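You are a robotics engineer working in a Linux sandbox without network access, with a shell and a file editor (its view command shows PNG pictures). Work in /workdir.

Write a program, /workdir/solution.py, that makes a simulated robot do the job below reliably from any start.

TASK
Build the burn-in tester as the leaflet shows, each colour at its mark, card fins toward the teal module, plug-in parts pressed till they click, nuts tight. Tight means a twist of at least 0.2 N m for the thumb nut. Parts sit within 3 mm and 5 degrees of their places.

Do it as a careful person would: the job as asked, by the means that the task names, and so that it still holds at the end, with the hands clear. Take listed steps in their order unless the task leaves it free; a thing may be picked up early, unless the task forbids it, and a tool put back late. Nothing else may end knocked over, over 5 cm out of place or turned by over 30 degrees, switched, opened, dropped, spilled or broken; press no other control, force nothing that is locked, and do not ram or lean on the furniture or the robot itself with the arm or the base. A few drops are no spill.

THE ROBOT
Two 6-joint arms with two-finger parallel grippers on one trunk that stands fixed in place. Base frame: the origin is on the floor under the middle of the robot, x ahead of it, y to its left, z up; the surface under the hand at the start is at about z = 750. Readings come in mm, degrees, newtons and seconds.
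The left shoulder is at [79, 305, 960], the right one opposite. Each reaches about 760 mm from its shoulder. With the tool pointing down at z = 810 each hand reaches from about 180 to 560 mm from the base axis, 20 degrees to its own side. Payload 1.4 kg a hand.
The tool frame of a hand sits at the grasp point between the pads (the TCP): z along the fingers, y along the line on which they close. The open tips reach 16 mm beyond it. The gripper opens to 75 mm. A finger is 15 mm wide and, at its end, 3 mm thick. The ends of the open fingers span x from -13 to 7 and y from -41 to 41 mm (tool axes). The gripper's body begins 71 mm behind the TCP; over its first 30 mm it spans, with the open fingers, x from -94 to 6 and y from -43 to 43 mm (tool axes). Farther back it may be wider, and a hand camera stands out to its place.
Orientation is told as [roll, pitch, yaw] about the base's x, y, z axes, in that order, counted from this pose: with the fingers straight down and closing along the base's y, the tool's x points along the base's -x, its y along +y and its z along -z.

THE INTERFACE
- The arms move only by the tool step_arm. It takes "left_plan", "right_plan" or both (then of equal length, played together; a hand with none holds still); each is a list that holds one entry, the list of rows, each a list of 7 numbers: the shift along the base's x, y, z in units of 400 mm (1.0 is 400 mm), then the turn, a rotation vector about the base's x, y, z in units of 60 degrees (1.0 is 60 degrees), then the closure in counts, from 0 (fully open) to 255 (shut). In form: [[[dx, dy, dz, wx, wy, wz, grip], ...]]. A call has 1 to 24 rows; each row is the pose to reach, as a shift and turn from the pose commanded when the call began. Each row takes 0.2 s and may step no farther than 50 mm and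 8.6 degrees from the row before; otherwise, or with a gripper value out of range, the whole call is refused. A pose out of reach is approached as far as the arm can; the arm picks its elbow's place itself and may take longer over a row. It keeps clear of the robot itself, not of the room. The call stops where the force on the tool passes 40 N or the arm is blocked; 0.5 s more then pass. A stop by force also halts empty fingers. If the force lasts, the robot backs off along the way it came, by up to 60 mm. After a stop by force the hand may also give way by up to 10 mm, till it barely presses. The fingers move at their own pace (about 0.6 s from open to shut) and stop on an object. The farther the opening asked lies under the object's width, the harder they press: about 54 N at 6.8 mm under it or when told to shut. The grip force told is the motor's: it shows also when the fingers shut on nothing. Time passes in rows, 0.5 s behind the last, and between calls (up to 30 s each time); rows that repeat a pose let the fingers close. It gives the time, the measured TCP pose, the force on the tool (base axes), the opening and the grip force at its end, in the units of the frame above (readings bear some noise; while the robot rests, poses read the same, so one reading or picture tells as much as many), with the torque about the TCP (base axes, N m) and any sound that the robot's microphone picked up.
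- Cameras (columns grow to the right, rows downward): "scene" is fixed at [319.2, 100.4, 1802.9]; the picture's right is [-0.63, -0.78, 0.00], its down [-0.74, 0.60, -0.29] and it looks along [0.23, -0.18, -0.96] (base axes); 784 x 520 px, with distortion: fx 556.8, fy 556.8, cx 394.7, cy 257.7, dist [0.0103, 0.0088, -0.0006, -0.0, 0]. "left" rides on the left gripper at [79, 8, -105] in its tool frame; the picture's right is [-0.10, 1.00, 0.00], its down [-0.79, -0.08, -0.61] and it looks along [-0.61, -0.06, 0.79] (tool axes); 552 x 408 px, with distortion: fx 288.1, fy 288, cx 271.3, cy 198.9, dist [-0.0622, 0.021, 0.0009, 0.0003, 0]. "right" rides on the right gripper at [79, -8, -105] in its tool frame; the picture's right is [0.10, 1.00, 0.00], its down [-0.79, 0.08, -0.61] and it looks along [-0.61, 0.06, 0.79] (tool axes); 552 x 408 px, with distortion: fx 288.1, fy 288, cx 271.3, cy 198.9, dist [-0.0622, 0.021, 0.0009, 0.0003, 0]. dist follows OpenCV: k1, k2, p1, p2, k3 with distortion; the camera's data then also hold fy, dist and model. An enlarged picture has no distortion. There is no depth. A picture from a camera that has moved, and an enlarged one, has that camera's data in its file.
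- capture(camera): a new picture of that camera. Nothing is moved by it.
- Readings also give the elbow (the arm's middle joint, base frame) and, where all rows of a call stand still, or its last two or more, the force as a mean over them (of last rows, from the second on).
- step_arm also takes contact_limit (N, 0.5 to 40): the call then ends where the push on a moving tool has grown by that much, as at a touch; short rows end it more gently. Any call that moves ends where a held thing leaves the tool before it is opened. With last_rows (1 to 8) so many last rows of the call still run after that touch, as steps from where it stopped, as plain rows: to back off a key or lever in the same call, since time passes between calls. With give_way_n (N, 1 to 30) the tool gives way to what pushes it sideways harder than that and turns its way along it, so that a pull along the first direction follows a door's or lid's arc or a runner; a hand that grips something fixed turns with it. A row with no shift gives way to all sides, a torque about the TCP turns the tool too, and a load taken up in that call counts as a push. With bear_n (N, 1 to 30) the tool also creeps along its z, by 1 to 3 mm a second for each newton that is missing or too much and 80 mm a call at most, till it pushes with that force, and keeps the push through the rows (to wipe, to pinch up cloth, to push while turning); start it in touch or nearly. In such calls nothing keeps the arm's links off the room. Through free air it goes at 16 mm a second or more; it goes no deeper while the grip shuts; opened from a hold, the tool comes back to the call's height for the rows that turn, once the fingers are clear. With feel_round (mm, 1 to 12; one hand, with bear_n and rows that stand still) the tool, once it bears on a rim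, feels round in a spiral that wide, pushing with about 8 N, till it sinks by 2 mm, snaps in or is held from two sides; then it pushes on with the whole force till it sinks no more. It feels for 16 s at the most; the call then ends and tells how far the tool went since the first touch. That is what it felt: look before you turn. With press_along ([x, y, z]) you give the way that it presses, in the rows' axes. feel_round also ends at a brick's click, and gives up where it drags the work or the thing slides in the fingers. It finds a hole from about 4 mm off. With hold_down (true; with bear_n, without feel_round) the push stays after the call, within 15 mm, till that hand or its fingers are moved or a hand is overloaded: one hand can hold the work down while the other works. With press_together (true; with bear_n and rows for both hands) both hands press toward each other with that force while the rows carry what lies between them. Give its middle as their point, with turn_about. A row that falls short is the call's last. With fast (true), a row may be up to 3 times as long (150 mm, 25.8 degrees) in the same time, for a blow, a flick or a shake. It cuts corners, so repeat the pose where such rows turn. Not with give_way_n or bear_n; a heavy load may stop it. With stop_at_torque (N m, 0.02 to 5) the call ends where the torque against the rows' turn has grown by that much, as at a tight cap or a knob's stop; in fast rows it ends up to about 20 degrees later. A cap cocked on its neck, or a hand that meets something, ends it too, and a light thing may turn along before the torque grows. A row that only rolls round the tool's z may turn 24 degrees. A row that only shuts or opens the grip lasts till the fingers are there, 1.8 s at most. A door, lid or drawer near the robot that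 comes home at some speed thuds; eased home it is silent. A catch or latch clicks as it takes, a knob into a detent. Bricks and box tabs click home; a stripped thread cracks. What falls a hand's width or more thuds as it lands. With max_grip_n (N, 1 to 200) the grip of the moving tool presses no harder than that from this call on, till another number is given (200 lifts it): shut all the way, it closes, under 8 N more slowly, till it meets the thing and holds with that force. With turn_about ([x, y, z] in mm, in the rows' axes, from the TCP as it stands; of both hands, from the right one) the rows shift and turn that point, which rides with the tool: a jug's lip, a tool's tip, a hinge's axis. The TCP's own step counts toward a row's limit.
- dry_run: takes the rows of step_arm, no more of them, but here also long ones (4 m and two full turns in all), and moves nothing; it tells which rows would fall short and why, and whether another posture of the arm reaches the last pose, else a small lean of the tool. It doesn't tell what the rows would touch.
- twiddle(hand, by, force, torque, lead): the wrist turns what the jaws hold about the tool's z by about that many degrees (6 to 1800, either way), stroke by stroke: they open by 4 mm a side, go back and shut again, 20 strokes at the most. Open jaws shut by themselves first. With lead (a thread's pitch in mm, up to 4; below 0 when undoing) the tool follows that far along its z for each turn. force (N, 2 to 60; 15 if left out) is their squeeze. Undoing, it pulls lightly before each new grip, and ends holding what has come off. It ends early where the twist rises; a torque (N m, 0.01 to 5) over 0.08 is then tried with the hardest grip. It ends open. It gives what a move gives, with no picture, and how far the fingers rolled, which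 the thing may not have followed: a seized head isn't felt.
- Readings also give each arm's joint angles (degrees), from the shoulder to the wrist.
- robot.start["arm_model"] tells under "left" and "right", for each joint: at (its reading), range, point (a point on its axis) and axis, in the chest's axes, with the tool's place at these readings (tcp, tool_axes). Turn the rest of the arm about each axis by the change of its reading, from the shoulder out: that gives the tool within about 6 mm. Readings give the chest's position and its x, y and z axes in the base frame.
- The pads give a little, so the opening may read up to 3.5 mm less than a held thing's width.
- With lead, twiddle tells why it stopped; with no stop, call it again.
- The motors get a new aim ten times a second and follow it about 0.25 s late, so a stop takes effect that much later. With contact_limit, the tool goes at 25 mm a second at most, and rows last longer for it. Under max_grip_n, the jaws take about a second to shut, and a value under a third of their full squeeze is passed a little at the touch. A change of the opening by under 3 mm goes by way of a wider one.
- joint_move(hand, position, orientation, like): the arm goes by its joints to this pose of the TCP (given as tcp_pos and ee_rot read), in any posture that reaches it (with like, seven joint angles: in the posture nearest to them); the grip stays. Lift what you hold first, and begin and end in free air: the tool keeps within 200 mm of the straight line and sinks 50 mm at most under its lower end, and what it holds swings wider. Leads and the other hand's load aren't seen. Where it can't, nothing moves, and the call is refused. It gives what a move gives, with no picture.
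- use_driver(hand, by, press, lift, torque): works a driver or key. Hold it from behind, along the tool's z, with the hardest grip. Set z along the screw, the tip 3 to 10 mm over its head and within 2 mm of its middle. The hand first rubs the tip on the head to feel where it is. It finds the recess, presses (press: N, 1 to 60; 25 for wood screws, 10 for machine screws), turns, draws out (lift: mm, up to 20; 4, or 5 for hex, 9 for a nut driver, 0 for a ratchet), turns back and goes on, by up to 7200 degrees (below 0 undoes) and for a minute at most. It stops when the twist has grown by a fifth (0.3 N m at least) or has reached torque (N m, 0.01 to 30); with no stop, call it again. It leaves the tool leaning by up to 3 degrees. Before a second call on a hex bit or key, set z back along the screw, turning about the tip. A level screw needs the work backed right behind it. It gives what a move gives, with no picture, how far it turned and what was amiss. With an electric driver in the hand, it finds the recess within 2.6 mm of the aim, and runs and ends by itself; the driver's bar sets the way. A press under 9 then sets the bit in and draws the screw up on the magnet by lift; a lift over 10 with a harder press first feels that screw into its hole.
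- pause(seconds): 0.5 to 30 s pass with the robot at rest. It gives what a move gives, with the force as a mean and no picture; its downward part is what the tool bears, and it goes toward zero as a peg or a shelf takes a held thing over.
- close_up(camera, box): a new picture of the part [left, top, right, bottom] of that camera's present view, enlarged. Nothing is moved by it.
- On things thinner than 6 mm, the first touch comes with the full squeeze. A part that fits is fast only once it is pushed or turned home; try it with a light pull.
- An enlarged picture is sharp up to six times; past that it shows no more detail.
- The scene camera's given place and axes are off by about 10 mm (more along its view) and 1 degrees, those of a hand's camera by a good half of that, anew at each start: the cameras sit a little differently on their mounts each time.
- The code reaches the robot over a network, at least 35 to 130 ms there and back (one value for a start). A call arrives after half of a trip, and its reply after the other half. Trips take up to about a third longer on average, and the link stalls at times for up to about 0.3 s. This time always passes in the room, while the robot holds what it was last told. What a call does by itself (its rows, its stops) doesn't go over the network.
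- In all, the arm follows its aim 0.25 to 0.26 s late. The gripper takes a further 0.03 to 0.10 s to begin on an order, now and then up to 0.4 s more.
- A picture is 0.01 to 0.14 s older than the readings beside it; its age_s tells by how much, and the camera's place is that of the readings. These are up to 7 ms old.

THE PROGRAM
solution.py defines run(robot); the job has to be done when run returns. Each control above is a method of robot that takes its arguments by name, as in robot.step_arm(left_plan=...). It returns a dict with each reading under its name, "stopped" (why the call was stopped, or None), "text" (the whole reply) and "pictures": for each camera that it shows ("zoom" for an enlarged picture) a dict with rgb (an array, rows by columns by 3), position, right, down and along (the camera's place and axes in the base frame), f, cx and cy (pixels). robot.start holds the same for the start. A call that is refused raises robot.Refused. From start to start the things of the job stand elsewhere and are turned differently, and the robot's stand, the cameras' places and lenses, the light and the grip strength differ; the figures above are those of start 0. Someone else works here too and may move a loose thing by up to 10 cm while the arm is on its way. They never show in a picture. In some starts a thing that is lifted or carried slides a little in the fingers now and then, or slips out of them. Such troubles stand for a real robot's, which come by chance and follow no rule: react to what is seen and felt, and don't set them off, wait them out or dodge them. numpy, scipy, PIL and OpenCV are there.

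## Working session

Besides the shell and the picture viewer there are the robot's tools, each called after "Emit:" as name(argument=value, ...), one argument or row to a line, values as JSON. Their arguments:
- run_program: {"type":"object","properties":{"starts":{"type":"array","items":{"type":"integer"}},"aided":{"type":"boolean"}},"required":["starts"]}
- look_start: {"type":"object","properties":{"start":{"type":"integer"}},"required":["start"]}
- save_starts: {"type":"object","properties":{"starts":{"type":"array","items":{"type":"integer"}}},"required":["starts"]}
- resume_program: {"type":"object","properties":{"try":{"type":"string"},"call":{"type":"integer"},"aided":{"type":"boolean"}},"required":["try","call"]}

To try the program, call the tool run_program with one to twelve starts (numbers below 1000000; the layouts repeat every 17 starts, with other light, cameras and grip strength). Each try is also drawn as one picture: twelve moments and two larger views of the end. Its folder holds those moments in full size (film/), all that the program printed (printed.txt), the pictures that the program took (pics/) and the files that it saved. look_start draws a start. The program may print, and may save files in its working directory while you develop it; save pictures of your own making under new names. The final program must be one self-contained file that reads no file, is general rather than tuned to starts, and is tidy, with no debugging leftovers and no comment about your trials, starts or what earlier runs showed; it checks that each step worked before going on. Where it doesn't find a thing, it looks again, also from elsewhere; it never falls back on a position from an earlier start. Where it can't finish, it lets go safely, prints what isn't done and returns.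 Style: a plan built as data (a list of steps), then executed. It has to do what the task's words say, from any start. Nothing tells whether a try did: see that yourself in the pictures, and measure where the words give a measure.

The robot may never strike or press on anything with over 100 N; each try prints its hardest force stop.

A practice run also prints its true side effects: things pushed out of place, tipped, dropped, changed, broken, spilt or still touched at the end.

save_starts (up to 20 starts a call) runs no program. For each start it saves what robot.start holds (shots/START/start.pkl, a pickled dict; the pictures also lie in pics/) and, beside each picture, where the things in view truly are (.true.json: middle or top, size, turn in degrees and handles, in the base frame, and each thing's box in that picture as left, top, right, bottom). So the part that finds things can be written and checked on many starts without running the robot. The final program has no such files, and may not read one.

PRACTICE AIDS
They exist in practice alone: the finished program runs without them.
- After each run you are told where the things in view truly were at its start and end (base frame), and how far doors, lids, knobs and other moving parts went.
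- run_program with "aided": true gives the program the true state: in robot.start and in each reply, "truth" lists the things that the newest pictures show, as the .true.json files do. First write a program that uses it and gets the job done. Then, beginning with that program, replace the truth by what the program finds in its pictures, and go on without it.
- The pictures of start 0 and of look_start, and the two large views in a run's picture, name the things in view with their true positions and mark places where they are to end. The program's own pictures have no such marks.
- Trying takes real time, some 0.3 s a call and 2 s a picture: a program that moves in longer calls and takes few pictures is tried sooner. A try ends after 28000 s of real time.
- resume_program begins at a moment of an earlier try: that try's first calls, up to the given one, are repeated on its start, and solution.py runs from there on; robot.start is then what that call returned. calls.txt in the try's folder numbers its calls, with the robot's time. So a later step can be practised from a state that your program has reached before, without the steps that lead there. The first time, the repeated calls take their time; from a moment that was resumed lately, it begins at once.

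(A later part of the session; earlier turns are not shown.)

```bash
cd /workdir; cat src/d_kin.py src/e_hand.py src/f_arm.py src/g_parts.py
```

```text
# ---------------------------------------------------------------- kinematics

JOINTS = [0, 1, 3, 4, 5, 6]


class Chain:
    """Forward and closed-form inverse kinematics of one arm."""

    def __init__(self, model, chest):
        self.at = np.array(model['at'])[JOINTS]
        self.range = np.array(model['range'])[JOINTS]
        self.points = np.array(model['point'])[JOINTS] + chest
        self.axes = np.array(model['axis'])[JOINTS]
        self.axes /= np.linalg.norm(self.axes, axis=1)[:, None]
        u, _, v = np.linalg.svd(np.array(model['tool_axes']).T)
        self.tool = pose(np.array(model['tcp']) + chest, u @ v)
        tool, points, axes = self.forward([0, 0, 90, 0, 90, 0])
        self.base, self.shoulder = points[0, :2], np.array([points[1, 0] - points[0, 0], points[1, 2]])
        self.upper = points[2, 2] - points[1, 2]
        forearm = (points[3] - points[2])[[0, 2]]
        self.lower, self.kink = norm(forearm), np.degrees(np.arctan2(forearm[1], forearm[0]))
        self.wrist = points[4, 0] - points[3, 0]
        self.wrist_in_tool = apply(inv(tool), (points[4, 0], points[3, 1], points[3, 2]))
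        self.signs = np.sign([axes[0, 2], axes[4, 2], axes[5, 0]])

    def forward(self, angles):
        """The tool's pose, and a point on and the direction of each joint's axis."""
        turn, shift = np.eye(3), np.zeros(3)
        points, axes = np.zeros((2, 6, 3))
        for i in range(6):
            points[i], axes[i] = turn @ self.points[i] + shift, turn @ self.axes[i]
            turn = turn @ rot(self.axes[i] * (angles[i] - self.at[i]))
            shift = points[i] - turn @ self.points[i]
        return pose(shift, turn) @ self.tool, points, axes

    def wrist_angles(self, tool):
        """Heading of the arm's plane, and the tool's pitch, swing and roll relative to it."""
        centre = apply(tool, self.wrist_in_tool)
        heading = np.degrees(np.arctan2(centre[1] - self.base[1], centre[0] - self.base[0]))
        local = rot(-Z * heading) @ tool[:3, :3]
        pitch = np.degrees(np.arctan2(-local[2, 2], local[0, 2]))
        swing = np.degrees(np.arcsin(np.clip(local[1, 2], -1, 1)))
        rest = rot(-Z * swing) @ rot(-Y * pitch) @ local
        return heading, pitch, swing, np.degrees(np.arctan2(rest[2, 1], rest[1, 1]))

    def polar(self, tool):
        """Radius, bearing and height of the TCP about the shoulder, then the wrist's angles."""
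        dx, dy = tool[:2, 3] - self.base
        return np.array([np.hypot(dx, dy), np.arctan2(dy, dx), tool[2, 3], *self.wrist_angles(tool)])

    def from_polar(self, values):
        radius, bearing, height, heading, pitch, swing, roll = values
        turn = rot(Z * heading) @ rot(Y * pitch) @ rot(Z * swing) @ rot(X * roll) @ rot(Y * 90)
        return pose((*(self.base + radius * np.array([np.cos(bearing), np.sin(bearing)])), height), turn)

    def margin(self, angles):
        return 4 * min((angles - self.range[:, 0]).min(), (self.range[:, 1] - angles).min())

    def inverse(self, tool):
        """Joint angles, and the room left (mm of stretch or of joint travel; negative: unreachable)."""
        centre = apply(tool, self.wrist_in_tool)
        heading, pitch, swing, roll = self.wrist_angles(tool)
        out = norm(centre[:2] - self.base) - self.shoulder[0] - self.wrist * np.cos(np.radians(pitch))
        up = centre[2] - self.shoulder[1] + self.wrist * np.sin(np.radians(pitch))
        span = np.hypot(out, up)
        bend = np.arccos(np.clip((span ** 2 - self.upper ** 2 - self.lower ** 2) / (2 * self.upper * self.lower), -1, 1))
        lift = np.degrees(np.arctan2(out, up) - np.arctan2(self.lower * np.sin(bend), self.upper + self.lower * np.cos(bend)))
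        elbow = np.degrees(bend) + self.kink
        angles = np.array([heading * self.signs[0], lift, elbow, pitch - lift - elbow + 90,
                           90 + swing * self.signs[1], roll * self.signs[2]])
        return angles, min(self.upper + self.lower - span, self.margin(angles))

    def jacobian(self, angles, point=None):
        """Twist of the tool (at point) for one degree of each joint."""
        tool, points, axes = self.forward(angles)
        point = tool[:3, 3] if point is None else point
        return np.r_[np.radians(np.cross(axes, point - points)).T, axes.T]



# ---------------------------------------------------------------- the gripper

OPEN, TIP = 75.0, 16.0
PAD = np.array([0.0, 0.0, 8.0])
FINGER = np.array([(16, -4, 2.5), (3, -15.5, 5.2), (-8, -22.5, 7.3), (-45, -46, 22.7), (-72, -62, 34)])  # z, far x, thickness
FINGER_OUTLINE = (((6, 3.46, 13.5), (6, 7.08, -5.9), 24, 1), ((6, 8.08, -10.9), (6, 22.66, -45), 14, 1),
                  ((6, 0.7, 15.8), (6, 1.5, 15.8), 6, 1), ((-4.74, 0, 15), (-15.5, 0, 2.77), 14, -1),
                  ((-17.5, 0, 0.27), (-32.8, 0, -25), 10, -1))


def finger_sections(gap, side, heights):
    """Corners of one finger's cross-sections, in the tool's frame."""
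    far, thick = (np.interp(heights, FINGER[::-1, 0], FINGER[::-1, k]) for k in (1, 2))
    return np.array([[(x, side * (gap / 2 + y), z) for x in (a, 6) for y in (0, t)] for z, a, t in zip(heights, far, thick)])


def gripper_outlines(gap):
    """Convex pieces of the gripper that the hand camera sees."""
    pieces = [np.array([(x, y, z) for x in (-94, 7) for y in (-gap / 2 - 36, gap / 2 + 36) for z in (-62, -100)])]
    for side in (1, -1):
        sections = finger_sections(gap, side, FINGER[:, 0])
        pieces += [sections[k:k + 2].reshape(-1, 3) for k in range(len(sections) - 1)]
    return pieces


def gripper_points(gap, camera):
    """Points over the fingers, the body, the wrist and the hand camera, in the tool's frame."""
    points = []
    for side in (1, -1):
        for a, b, c, d in finger_sections(gap, side, np.r_[16:-10:-4, -14:-72:-7]):
            count = int((c[0] - a[0]) / 5) + 2
            points += [np.linspace(a, c, count), np.linspace(b, d, count), [(c + d) / 2]]
    wide = max(43, gap / 2 + 34)
    points.append(np.mgrid[-94:6:11j, -wide:wide:13j, -71:-101:3j].reshape(3, -1).T)
    ring = 38 * np.array([(np.cos(a), np.sin(a), 0) for a in np.arange(16) * np.pi / 8])
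    points += [ring + (-44, 0, z) for z in (-120, -150, -180, -210, -250)]
    lens = camera[:3, 3] - 10 * camera[:3, 2]
    points += [apply(camera, np.mgrid[-13:13:4j, -13:13:4j, -24:2:4j].reshape(3, -1).T), np.linspace(lens, (-10, 0, -125), 12)]
    return np.concatenate(points)


def clearance(points, bodies):
    """The least distance from the points to the table and the bodies; negative inside them."""
    least = points[:, 2].min() - TABLE
    for shape, place in bodies:
        local = apply(inv(place), points)
        near = local[np.all((local > shape.low - 25) & (local < shape.high + 25), axis=1)][:, None]
        if len(near):
            outside = np.maximum(shape.lo - near, near - shape.hi)
            least = min(least, (np.linalg.norm(np.maximum(outside, 0), axis=2) + np.minimum(outside.max(2), 0)).min())
    return float(least)


class FingerEdges(Edges):
    """The dark fingers' outline against what lies behind them."""

    def __init__(self, view, place):
        points, ways = [], []
        for side in (1, -1):
            for a, b, count, sense in FINGER_OUTLINE[:5 if view.gap > 60 else 3]:
                a, b = (np.add(p, (0, view.gap / 2, 0)) * (1, side, 1) for p in (a, b))
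                points.append(np.linspace(a, b, count))
                ways.append(np.tile((b - a) / norm(b - a) * side * sense, (count, 1)))
        points, ways = np.concatenate(points), np.concatenate(ways)
        keep = view.sees(view.project(apply(place, points)), 6)
        self.view, self.points, self.ways, self.count = view, points[keep], ways[keep], int(keep.sum())
        self.painted, self.step = np.ones(self.count, bool), np.full((self.count, 3), 100.0)
        self.swelling = np.zeros(self.count)

    def learn_colours(self, place):
        """The fingers are darker than nearly everything, so the nominal step stays."""


class Fingers:
    @staticmethod
    def edges(view, place, others):
        return FingerEdges(view, place)


# ---------------------------------------------------------------- one arm

BASE, OFFSETS, MOUNT, SLACK = slice(0, 6), slice(6, 12), slice(12, 18), slice(18, 24)
SAFE_HEIGHT = TABLE + 122
STRIDE = 38.0
FRICTION = np.array([0.17, 0.35, 0.27, 0.25, 0.28, 0.22])  # degrees by which a moving joint trails its command
STIFFNESS = np.array([1400, 1400, 1400, 180, 180, 180])  # N mm per degree
ERROR_SPREAD = np.r_[3, 3, 4, 0.2, 0.2, 0.2, 1, 2, 3, 4, 4, 4, 2, 2, 2, 0.8, 0.8, 0.8, 0.8, 0.8, 0.8, 0.15, 0.15, 0.15]


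class Trouble(Exception):
    """A step did not work out."""


class Arm:
    """One arm and its camera. Its pose is that of the real fingers: the reading plus the estimated errors."""

    def __init__(self, robot, side):
        self.robot, self.side = robot, side
        self.chain = Chain(robot.start['arm_model'][side], np.array([0, 0, 960.0]))
        self.errors = np.zeros(len(ERROR_SPREAD))
        self.travelled, self.clicks = 0.0, 0
        self.reading = None
        self.take(robot.start)
        self.command, (self.aimed, self.lead, self.bias) = self.reading, np.zeros((3, 6))
        self.opening, self.held, self.grasp, self.gripped, self.in_hand = self.gap, None, None, None, None
        self.lens = View(robot.start['pictures'][side])
        self.given_camera = inv(self.reading) @ self.lens.pose
        self.camera = self.given_camera

    def take(self, reply):
        turn = Rotation.from_euler('xyz', reply[self.side + '_ee_rot'], degrees=True).as_matrix()
        before, self.reading = self.reading, pose(reply[self.side + '_tcp_pos'], turn @ DOWN)
        if before is not None:
            self.travelled += norm(between(before, self.reading) * (1, 1, 1, 3, 3, 3))
        self.gap = reply[self.side + '_finger_gap']
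        self.force = np.array(reply[self.side + '_contact_force'])
        self.text = reply.get('text', '')
        self.stopped = reply.get('stopped')
        self.clicks += 'snap' in self.text

    def _base(self):
        return nudged(pose((*self.chain.base, 960)), self.errors[BASE]) @ pose((*-self.chain.base, -960))

    def _bent(self, tool, offsets):
        angles = self.chain.inverse(tool)[0]
        return self.chain.forward(angles + offsets)[0] @ inv(self.chain.forward(angles)[0]) @ tool

    def real(self, reading):
        tool = self._base() @ self._bent(reading, self.errors[OFFSETS]) @ nudged(np.eye(4), self.errors[MOUNT])
        return nudged(tool, self.errors[SLACK])

    def nominal(self, tool):
        """The pose that a faultless arm would have at the joint angles of this real pose."""
        return inv(self._base()) @ nudged(tool, -self.errors[SLACK]) @ inv(nudged(np.eye(4), self.errors[MOUNT]))

    def reading_for(self, tool):
        return self._bent(self.nominal(tool), -self.errors[OFFSETS])

    @property
    def pose(self):
        return self.real(self.reading)

    def room(self, tool):
        tool = self.nominal(tool)
        angles, room = self.chain.inverse(tool)
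        return min(room, self.chain.margin(angles - self.errors[OFFSETS]))

    def outlines(self):
        """Convex pieces that hold the hand and the arm's links."""
        joints = self.chain.forward(self.chain.inverse(self.reading)[0])[1]
        return [apply(self.pose, gripper_points(self.gap, self.camera)),
                *((joints[link, None] + 48 * CUBE).reshape(-1, 3) for link in ([1, 2], [2, 3], [3, 5]))]

    def sensitivity(self, point):
        """How the hand's pose, taken about a point, changes with each of the errors."""
        tool, angles = self.pose, self.chain.inverse(self.reading)[0] + self.errors[OFFSETS]
        return np.hstack([lever(pose((*self.chain.base, 960)), point), self.chain.jacobian(angles, point),
                          lever(tool, point), lever(pose(tool[:3, 3]), point)])

    def commands(self, path, stride, turn=7.0, bearing=(0, 0, 0)):
        """Poses to command that lead through the path in spite of the joints' friction, bearing with a force."""
        last, commands = self.reading, []
        self.aimed = self.chain.inverse(last)[0]
        for goal in map(self.reading_for, path):
            twist = between(last, goal)
            count = max(1, int(np.ceil(max(norm(twist[:3]) / stride, norm(twist[3:]) / turn))))
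            for row in steps(last, goal, count):
                angles = self.chain.inverse(row)[0]
                self.lead, self.aimed = np.clip(self.lead + 2 * (angles - self.aimed), -FRICTION, FRICTION), angles
                commands.append(self.strained(row, bearing))
            last = goal
        return commands

    def strained(self, reading, force):
        """The command under which the soft joints, held at the reading, bear on the pads with the force."""
        levers = self.chain.jacobian(self.chain.inverse(reading)[0], apply(reading, PAD))[:3]
        return self._bent(reading, self.bias + self.lead + np.degrees(levers.T @ force) / STIFFNESS)

    def learn_bias(self):
        """Takes the miss of a move through free air into later commands."""
        miss = self.aimed - self.chain.inverse(self.reading)[0]
        if np.abs(miss).max() < 2:
            self.bias = np.clip(self.bias + 0.6 * miss, -1.2, 1.2)

    def encode(self, commands):
        closure = float(np.clip(255 * (1 - self.opening / OPEN), 0, 255))
        return [[[*map(float, between(self.command, c) / (400, 400, 400, 60, 60, 60)), closure] for c in commands]]

    def move(self, *path, stride=STRIDE, free=True, force=None, **options):
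        """Follows the path in straight lines and ends bearing with the force; false if cut short."""
        if force is None:
            return move_together({self: path}, stride, free, **options)
        commands = self.commands(path, stride)
        return play({self: commands + steps(commands[-1], self.strained(self.reading_for(path[-1]), force), 2)}, **options)

    def push(self, force, goal=None):
        reading = self.reading if goal is None else self.reading_for(goal)
        return play({self: steps(self.command, self.strained(reading, force), 3)})

    def roll(self, path, opening, turn, bearing=(0, 0, 0), **options):
        """Opens or shuts the fingers, then follows a path that mainly turns, by so many degrees a row."""
        self.opening = opening
        return play({self: [self.command, *self.commands(path, STRIDE, turn + 2, bearing)]}, fast=turn > 7, **options)

    def relax(self):
        """Takes the strain off the hand where it is."""
        self.lead = np.zeros(6)
        self.push(np.zeros(3))

    def grip(self, opening, **options):
        self.opening = opening
        return play({self: [self.command]}, **options)

    def grips(self, width):
        return -3.5 < self.gap - width < 1.5

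    def sweep(self, start, goal):
        """Poses from start to goal that swing round the shoulder with evenly turning wrist joints."""
        ends = np.array([self.chain.polar(p) for p in (start, goal)])
        change, twist = ends[1] - ends[0], between(start, goal)
        count = 1 + int(max(norm(twist[:3]) / 33, norm(twist[3:]) / 6, np.abs(change[3:]).max() / 7))
        return [self.chain.from_polar(ends[0] + change * (k + 1) / count) for k in range(count)]

    def eased(self, tool, room=10):
        """The pose tipped, or else drawn in, as little as it takes to lie well within reach."""
        outward = np.r_[tool[:2, 3] - self.chain.base, 0] / norm(tool[:2, 3] - self.chain.base)
        for draw in range(0, 200, 15):
            for tip in sorted(range(-30, 31, 2), key=abs):
                eased = nudged(tool, np.r_[-draw * outward, tip * np.cross(outward, Z)])
                if self.room(eased) >= room:
                    return eased
        return tool

    def raised(self, tool):
        """The pose lifted till the hand and what it holds clear everything on the bench."""
        points = gripper_points(max(self.opening, self.gap), self.camera)
        if self.held:
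            points = np.r_[points, apply(self.in_hand, self.held.shape.corners)]
        eased = tool
        for _ in range(3):
            lift = SAFE_HEIGHT - apply(eased, points)[:, 2].min()
            tool = shifted(tool, Z * max(0.0, lift))
            eased = self.eased(tool)
        return eased

    def travel(self, goal):
        """Up, across and down to the goal."""
        start, end = self.raised(self.pose), self.raised(goal)
        if not self.move(start, *map(self.raised, self.sweep(start, end)), end, goal):
            raise Trouble(f'the {self.side} arm was stopped on its way')

    def settle(self, goal, way, within=0.8, tries=3):
        """Arrives at the goal in short steps along the way, and again from there if it misses."""
        for _ in range(tries):
            self.move(shifted(goal, -way), shifted(goal, -way / 2), stride=10)
            self.move(goal)
            if norm(between(self.pose, goal)[:3] * (1, 1, 0.4)) < within:
                break

    def look(self, points=None, zoom=3.0):
        """A picture from the hand camera, enlarged round the points, with the gripper blanked out."""
        if points is None:
            picture = self.robot.capture(camera=self.side)['pictures'][self.side]
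        else:
            self.lens.pose = self.pose @ self.camera
            picture = enlarge(self.robot, self.side, self.lens, points, zoom)
        view = View(picture)
        self.reading = view.pose @ inv(self.given_camera)
        view.pose, view.gap = self.camera, self.gap
        view.blank(gripper_outlines(self.gap))
        view.pose = self.pose @ self.camera
        return view

    def find_fingers(self):
        """Measures where the camera sits by the fingers' outline at two openings; true if it matched."""
        views, self.camera = [], self.given_camera
        for opening in (40.0, OPEN):
            self.grip(opening)
            view = self.look(apply(self.pose, [(6, y, z) for y in (-62, 62) for z in (-25, 30)]))
            view.pose, view.blind = self.given_camera, view.blind * 0
            views.insert(0, view)
        fits = [fit_shape(views[::turn], Fingers, np.eye(4), scatter((10, 10, 10, 0.4, 0.3, 0.4)), (), 60, (12, 8, 5, 3, 2),
                          pose(depth * self.given_camera[:3, 2])) for turn in (1, -1) for depth in (0, -10, 10, -20, 20)]
        best = max(fits, key=lambda fit: fit.share)
        self.camera = inv(best.pose) @ self.given_camera
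        log(self.side, 'fingers', best.share, between(np.eye(4), best.pose))
        return best.share > 0.7


def play(commands, **options):
    """Sends each arm's commands, all arms together; false if a call was cut short."""
    rows = {arm: [] for arm in commands}
    for arm, poses in commands.items():
        for last, goal in zip([arm.command, *poses], poses):
            twist = between(last, goal)
            count = 1 + int(max(norm(twist[:3]) / 48, norm(twist[3:]) / 8.3) / (3 if options.get('fast') else 1))
            rows[arm] += steps(last, goal, count)
    count = max(map(len, rows.values()))
    for first in range(0, count, 24):
        parts = {arm: (r + r[-1:] * (count - len(r)))[first:first + 24] for arm, r in rows.items()}
        reply = next(iter(rows)).robot.step_arm(**{arm.side + '_plan': arm.encode(p) for arm, p in parts.items()}, **options)
        short = bool(reply['stopped']) or 'out of reach' in reply['text']
        for arm, part in parts.items():
            arm.take(reply)
            arm.command = arm.reading if short else part[-1]
        if short:
            return False
    return True


def move_together(paths, stride=STRIDE, free=True, **options):
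    """Leads each arm through its path; free says that nothing is touched on the way."""
    arrived = play({arm: arm.commands(path, stride) for arm, path in paths.items()}, **options)
    for arm in paths if arrived and free else ():
        arm.learn_bias()
    return arrived


def enlarge(robot, camera, whole, points, zoom):
    """A close-up of the camera's whole view that holds the points, enlarged by zoom at the most."""
    size, pixels = whole.size, whole.project(points)
    low, high = np.clip(pixels.min(0), 0, size), np.clip(pixels.max(0), 0, size)
    half = size * np.clip(((high - low) / size).max(), 1 / zoom, 1) / 2
    middle = np.clip((low + high) / 2, half, size - half)
    return robot.close_up(camera=camera, box=[int(v) for v in (*(middle - half), *(middle + half))])['pictures']['zoom']


# ---------------------------------------------------------------- things, grips and seats

TILTS = (0, 6, 12, 18, 24, 30, 35, 40, 44, 48, 51, 54)

# yaw of the closing line from the thing's y, height of the gripped point, width there, spare opening,
# cost, how far the tips reach past the point, and by how much the closing line may slope
Grip = namedtuple('Grip', 'yaw height width spare cost depth cants', defaults=(0, 8, (0,)))

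# the colours by which a thing is spotted (None: its own), the width and height of that patch and its reach from the thing's middle
Cue = namedtuple('Cue', 'looks width height slack')

# entry is how far above its seat a part first meets the chassis
Kind = namedtuple('Kind', 'cue entry grips', defaults=(0, ()))
KINDS = {
    'chassis': Kind(Cue(['pcb'], 150, 14, 60)),
    'card rack': Kind(Cue(['dark'], 60, 20, 70)),
    'fan tray': Kind(Cue(['dark'], 45, 30, 70)),
    'fuse strip': Kind(Cue(['dark'], 30, 5, 80), 0, [Grip(90, 9, 8.6, 14, 0, 4)]),
    'bar rest': Kind(Cue(['dark', 'grey'], 30, 15, 80)),
    'module': Kind(Cue(None, 24, 20, 14), 5.5, [Grip(0, 16, 30, 16), Grip(90, 16, 52, 14, 12)]),
    'relay': Kind(Cue(None, 24, 28, 14), 5.5, [Grip(0, 22, 28, 16), Grip(90, 22, 21, 16)]),
    'fan': Kind(Cue(None, 30, 30, 30), 16, [Grip(0, 50, 60, 13), Grip(0, 57, 60, 13, 14), Grip(90, 50, 15, 16, 15)]),
    'card': Kind(Cue(None, 14, 10, 40), 25.8, [Grip(0, 58, 11.7, 12), Grip(90, 62.5, 47.6, 12, 40)]),
    'fuse': Kind(Cue(None, 10, 5, 14), 7.5, [Grip(90, 19.5, 5.1, 12), Grip(0, 19.5, 18.8, 10, 25)]),
    'bar': Kind(Cue(None, 22, 9, 80), 19.4, [Grip(90, 6, 22, 16), Grip(90, 9.5, 22, 16, 5),
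                                             Grip(90, 4.5, 23, 8, 0, 4, (-34, -30, -26, -20, 20, 26, 30, 34))]),
    'nut': Kind(Cue(None, 24, 10, 14), 10.4, [Grip(0, 9, 24.5, 14, 0, 6, (0, -10, 10))])}


class Thing:
    """A rigid thing and where it is believed to be; slot is its pose in the frame of its holder, if it has one."""

    def __init__(self, kind, shape, holder=None, slot=(0, 0, 0)):
        self.kind, self.shape, self.pose, self.holder, self.slot = kind, shape, None, holder, pose(slot)
        self.cue, self.entry, self.grips = KINDS[kind]
        self.paint = PAINTS[shape.paint[0]]
        self.name = f'{self.paint} {kind}' if kind in KIT_PAINTS else kind
        self.turns, self.tilts = (range(0, 180, 15), (0,)) if kind == 'nut' else ((0,), TILTS)

    @property
    def body(self):
        return self.shape, self.pose

    def corners(self, margin=0.0):
        return apply(self.pose, self.shape.middle + CUBE * ((self.shape.high - self.shape.low) / 2 + margin))


def make_kit():
    """The chassis, the holders and the parts, in the order in which they are looked for."""
    rack, tray = Thing('card rack', rack_shape()), Thing('fan tray', fan_tray_shape())
    strip, rest = Thing('fuse strip', fuse_strip_shape()), Thing('bar rest', bar_rest_shape())
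    kit = [Thing('chassis', chassis_shape(KIT_PAINTS)), rack, tray, strip, rest, Thing('bar', bar_shape(), rest, (0, 0, 12))]
    kit += [Thing('card', card_shape(paint), rack, (0, 64 - 32 * k, 4)) for k, paint in enumerate(KIT_PAINTS['card'])]
    kit += [Thing('fuse', fuse_shape(paint), strip, (0, 72 - 36 * k, 4)) for k, paint in enumerate(KIT_PAINTS['fuse'])]
    kit += [Thing('module', module_shape(paint)) for paint in KIT_PAINTS['module']]
    for y in (48, -48):
        kit += [Thing('fan', fan_shape(), tray, (0, y, 4)), Thing('relay', relay_shape()), Thing('nut', nut_shape())]
    return kit


# the seats of each kind of part in the chassis' frame, from +y to -y, the kinds in the leaflet's order
SEATS = {'module': [(-45, y, PCB) for y in (106, -106)], 'relay': [(58, y, PCB) for y in (106, -106)],
         'fan': [(71, y, PCB) for y in (36, -36)], 'card': [(12, y, PCB + 1.4) for y in ROW],
         'fuse': [(-57.7, y, PCB + 0.4) for y in ROW], 'bar': [(12, 0, POST_TOP)],
         'nut': [(*post, POST_TOP + 9) for post in POSTS]}
```

```bash
cd /workdir; cat src/h_cell.py src/i_plan.py
```

```text
# ---------------------------------------------------------------- the two arms, the cameras and the chassis

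PARKED = {'left': pose((200, 400, 960), aim(10, 0)), 'right': pose((200, -360, 960), aim(-10, 0))}


class Cell:
    """Keeps the arms' errors and the chassis' place in one Kalman filter, fed by the hand cameras."""

    def __init__(self, robot):
        self.robot = robot
        self.arms = {side: Arm(robot, side) for side in ('left', 'right')}
        self.things, self.marks, self.walls, self.front = make_kit(), dict(KIT_PAINTS), [], 0.0
        self.chassis = self.things[0]
        self.covariance = np.diag(np.r_[ERROR_SPREAD, ERROR_SPREAD, 15, 15, 1.5] ** 2)
        self.scene = View(robot.start['pictures']['scene'])
        self.given_scene = self.scene.pose

    def of_kind(self, kind):
        return [thing for thing in self.things if thing.kind == kind]

    def contents(self, holder):
        return [thing for thing in self.things if thing.holder is holder]

    def put(self, thing, place):
        """Notes where a thing is, and with it what stands in it."""
        thing.pose = place
        for part in self.contents(thing):
            part.pose = place @ part.slot

    def bodies(self, *left_out):
        return [t.body for t in self.things if t.pose is not None and t not in left_out]

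    def obstacles(self, *left_out):
        return self.bodies(*left_out) + self.walls

    def park(self, *working):
        """Takes the arms out of the way, but for the working ones."""
        for side, arm in self.arms.items():
            if arm not in working and norm(between(arm.pose, PARKED[side])[:3]) > 50:
                arm.travel(PARKED[side])

    def overview(self, points=None, zoom=6.0):
        """A picture from the scene camera, enlarged round the points, with the arms blanked out."""
        view = View(self.robot.capture(camera='scene')['pictures']['scene'] if points is None
                    else enlarge(self.robot, 'scene', self.scene, points, zoom))
        view.pose = self.scene.pose @ inv(self.given_scene) @ view.pose
        view.blank([piece for arm in self.arms.values() for piece in arm.outlines()])
        return view

    def loosen_chassis(self, shift, turn):
        self.covariance[-3:, -3:] += np.diag(np.square([shift, shift, turn]))

    def sight_chassis(self, arm, view):
        """Fits the chassis in a hand picture and updates the filter; the view's pose follows."""
        own = np.arange(24) + 24 * (arm.side == 'right')
        kept = np.ones(len(self.covariance))
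        kept[own[SLACK]] = np.exp(-arm.travelled / 120) * (0.8 if arm.travelled > 1 else 1)
        self.covariance *= np.outer(kept, kept)
        self.covariance[own[SLACK], own[SLACK]] += (1 - kept[own[SLACK]] ** 2) * ERROR_SPREAD[SLACK] ** 2
        arm.errors[SLACK] *= kept[own[SLACK]]
        arm.travelled, view.pose = 0.0, arm.pose @ arm.camera

        others = self.bodies(self.chassis) + ([(arm.held.shape, arm.pose @ arm.in_hand)] if arm.held else [])
        place = self.chassis.pose
        model = np.zeros((6, len(kept)))
        model[:, own], model[[0, 1, 5], [-3, -2, -1]] = -arm.sensitivity(place[:3, 3]), 1
        for slid in (0.0, 8.0):
            covariance = self.covariance + np.diag(np.r_[np.zeros(48), slid, slid, slid / 4] ** 2)
            expected = model @ covariance @ model.T
            fit = search_shape([view], self.chassis.shape, place, expected, others, good=0.7, tries=8)
            if fit.share < 0.55 or fit.count < 80:
                log(arm.side, 'chassis FAILED', fit.share, fit.count, between(place, fit.pose))
                continue
            noise = np.linalg.inv(fit.information + 1e-4 * np.eye(6)) + np.diag(np.square([0.15] * 3 + [0.06] * 3))
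            surprise = between(place, fit.pose) @ np.linalg.solve(expected + noise, between(place, fit.pose))
            log(arm.side, 'chassis', fit.share, fit.count, between(place, fit.pose), surprise)
            if surprise < (80 if slid else 30):
                break
        else:
            return False
        self.covariance = covariance
        seen = inv(view.pose) @ fit.pose
        start, change = (np.r_[self.arms['left'].errors, self.arms['right'].errors, place[:2, 3], yaw_of(place)],
                         np.zeros(len(kept)))
        for _ in range(3):
            model[:, own] = -arm.sensitivity(self.chassis.pose[:3, 3])
            gain = self.covariance @ model.T @ np.linalg.inv(model @ self.covariance @ model.T + noise)
            change = gain @ (between(self.chassis.pose, view.pose @ seen) + model @ change)
            state = start + change
            self.arms['left'].errors, self.arms['right'].errors = state[:24], state[24:48]
            self.put(self.chassis, flat(*state[48:]))
            view.pose = arm.pose @ arm.camera
        self.covariance -= gain @ model @ self.covariance
        self.covariance = (self.covariance + self.covariance.T) / 2
        return True


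# ---------------------------------------------------------------- choosing grasps

STANDOFF = 55.0
WORK_X, WORK_Y = 398.0, -45.0  # where the chassis has to stand for upright hands to reach both studs
STEEP_TILTS = (*TILTS, 58, 62, 66, 70)

# a pose of a part, how far it is lifted from there, by how much the fingers open there at the most,
# and whether the closing line is levelled for it
Station = namedtuple('Station', 'pose lift spare level', defaults=(25, OPEN, False))


class Grasp:
    """A pose of the tool in the part's frame."""

    def __init__(self, arm, grip, turn, tilt, cant=0.0):
        self.arm, self.tilt, self.cant, self.width = arm, tilt, cant, grip.width
        self.opening = min(OPEN, grip.width + grip.spare)
        self.pose, self.level = (pose(Z * grip.height) @ pose(turn=rot(Z * (grip.yaw + turn)) @ rot(X * slope) @ aim(0, tilt))
                                 @ pose(Z * (grip.depth - TIP)) for slope in (cant, 0))
        self.cost = grip.cost + 0.5 * abs(tilt - 12) + abs(cant)

    def like(self, other):
        return self.arm is other.arm and norm(rotvec(self.pose @ inv(other.pose))) < 10


def grasps_of(part, arms, exact=True):
    """The grasps that are good for fitting the part or, if not exact, at least for moving it."""
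    return [Grasp(arm, grip, turn + flip, tilt, cant) for arm in arms for grip in part.grips for turn in part.turns
            for flip in (0, 180) for tilt in (part.tilts if exact else STEEP_TILTS)
            for cant in grip.cants if not (exact and cant)]


def reach_cost(arm, tool, lift):
    """How hard it is for the arm to get to the tool's pose and away from it; infinite if it can't."""
    room = arm.room(tool)
    if min(room, arm.room(shifted(tool, Z * lift)), arm.room(tool @ pose(-Z * STANDOFF))) < 7:
        return np.inf
    return max(0.0, 35 - room) ** 2 / 25


def crowding_cost(arm, tool, opening, bodies, least=0.3):
    """How near the gripper comes to other things there and on its way there; infinite if it hits them."""
    points = gripper_points(opening, arm.camera)
    tips = points[:, 2] > -12
    near = clearance(apply(tool, points[tips]), bodies)
    if near <= least:
        return np.inf
    far = clearance(np.r_[apply(tool, points[~tips]), apply(tool @ pose(-Z * STANDOFF), points)], bodies)
    return np.inf if far < 2 else 3 * max(0.0, 2.5 - near) + 2 * max(0.0, 10 - far)


def rank(grasps, stations, bodies):
    """Cost and grasp, cheapest first, of those that work at every station."""
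    queue = [(grasp.cost, k, 0) for k, grasp in enumerate(grasps)]
    heapq.heapify(queue)
    while queue:
        cost, k, checks = heapq.heappop(queue)
        grasp, station = grasps[k], stations[checks % len(stations)]
        tool = station.pose @ (grasp.level if station.level else grasp.pose)
        if checks == 2 * len(stations):
            yield cost, grasp
            continue
        if checks < len(stations):
            cost += reach_cost(grasp.arm, tool, station.lift)
        else:
            cost += crowding_cost(grasp.arm, tool, min(grasp.opening, grasp.width + station.spare), bodies)
        if cost < np.inf:
            heapq.heappush(queue, (cost, k, checks + 1))


def best_grasp(grasps, stations, bodies):
    return next(rank(grasps, stations, bodies), (np.inf, None))


def workable(grasps, station, bodies, count):
    """The cheapest few grasps, unlike each other, that work at the station."""
    found = []
    for _, grasp in rank(grasps, [station], bodies):
        if not any(map(grasp.like, found)):
            found.append(grasp)
        if len(found) == count:
            break
    return found


def free_spots(cell, part, near):
    """For each spot on the front of the bench, the nearest first, the part's poses that have room round them."""
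    spots, bodies = np.mgrid[290:561:30, -430:351:30].reshape(2, -1).T, cell.obstacles(part)
    low, high = part.shape.low[:2] - 28, part.shape.high[:2] + 28
    footprint = np.mgrid[low[0]:high[0]:6j, low[1]:high[1]:12j, 10:11].reshape(3, -1).T
    for spot in sorted(spots, key=lambda spot: norm(spot - near)):
        places = [flat(*spot, yaw) for yaw in range(0, 360, 15)]
        yield [place for place in places if apply(place, footprint)[:, 0].min() > cell.front + 15
               and clearance(apply(place, footprint), bodies) > 8]


def plan_staging(cell, part, arms, goal):
    """A grasp that takes the part, and a place to set it down from which one of the arms takes it to the goal."""
    origin, bodies = Station(part.pose), cell.obstacles(part)
    firsts = workable(grasps_of(part, cell.arms.values(), False), origin, bodies, 4)
    seconds = workable(grasps_of(part, arms), goal, bodies, 8)
    if firsts and seconds:
        bases = [grasps[0].arm.chain.base for grasps in (firsts, seconds)]
        for places in free_spots(cell, part, np.mean(bases, axis=0) * (0, 1) + (380, 0)):
            options = []
            for place in places:
                cost, first = best_grasp(firsts, [origin, Station(shifted(place, Z * 3), level=True)], bodies)
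                if first:
                    options.append((cost + best_grasp(seconds, [Station(place), goal], bodies)[0], first, place))
            cost, first, place = min(options, key=itemgetter(0), default=(np.inf, None, None))
            if cost < np.inf:
                return first, place
    return None, None


def plan_dragging(cell, part):
    """A pose of the shut fingertips on the part's top, with the hand on its side for the sake of reach."""
    touch = Grip(0, part.shape.high[2] + 3, 0, 0, 0, 0)
    grasps = [Grasp(arm, touch, turn, 0, cant) for arm in cell.arms.values() for turn in range(0, 360, 8)
              for cant in (-68, -64, -60, -56, -50, 50, 56, 60, 64, 68)]
    return best_grasp(grasps, [Station(part.pose, 12)], cell.obstacles(part))[1]


def find_lane(cell):
    """The least room on the roomiest way that brings the chassis to where both arms can work, and that way."""
    chassis = cell.chassis
    (x, y), yaw = chassis.pose[:2, 3], yaw_of(chassis.pose)
    xs, ys = np.linspace(x, WORK_X, int(abs(x - WORK_X) / 10) + 2), y + np.arange(-120, 121, 4.0)
    points = np.concatenate([apply(t.pose, t.shape.points[::3]) for t in cell.things
                             if t.pose is not None and chassis not in (t, t.holder)])
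    aside = np.abs(points[:, 1] - ys[:, None]) - chassis.shape.high[1]
    room = np.array([np.maximum(np.abs(points[:, 0] - x) - chassis.shape.high[0], aside).min(1) for x in xs])
    penalty = np.maximum(35 - room, 0) ** 2 / 10 + 20 * np.maximum(8 - room, 0) ** 2
    swerve = np.where(np.abs(ys - ys[:, None]) < 13, (ys - ys[:, None]) ** 2 / 8, np.inf)
    cost, origins = np.where(ys == y, 0, np.inf), []
    for row in penalty[1:]:
        origins.append((cost + swerve).argmin(1))
        cost = (cost + swerve).min(1) + row
    columns = [(cost + 4 * penalty[-1] + (ys - WORK_Y) ** 2 / 100).argmin()]
    for origin in origins[:0:-1]:
        columns.insert(0, origin[columns[0]])
    way = [flat(*stop) for stop in zip(xs[1:], ys[columns], np.linspace(yaw, 0, len(columns) + 1)[1:])]
    return room[np.arange(1, len(xs)), columns].min(), way
```

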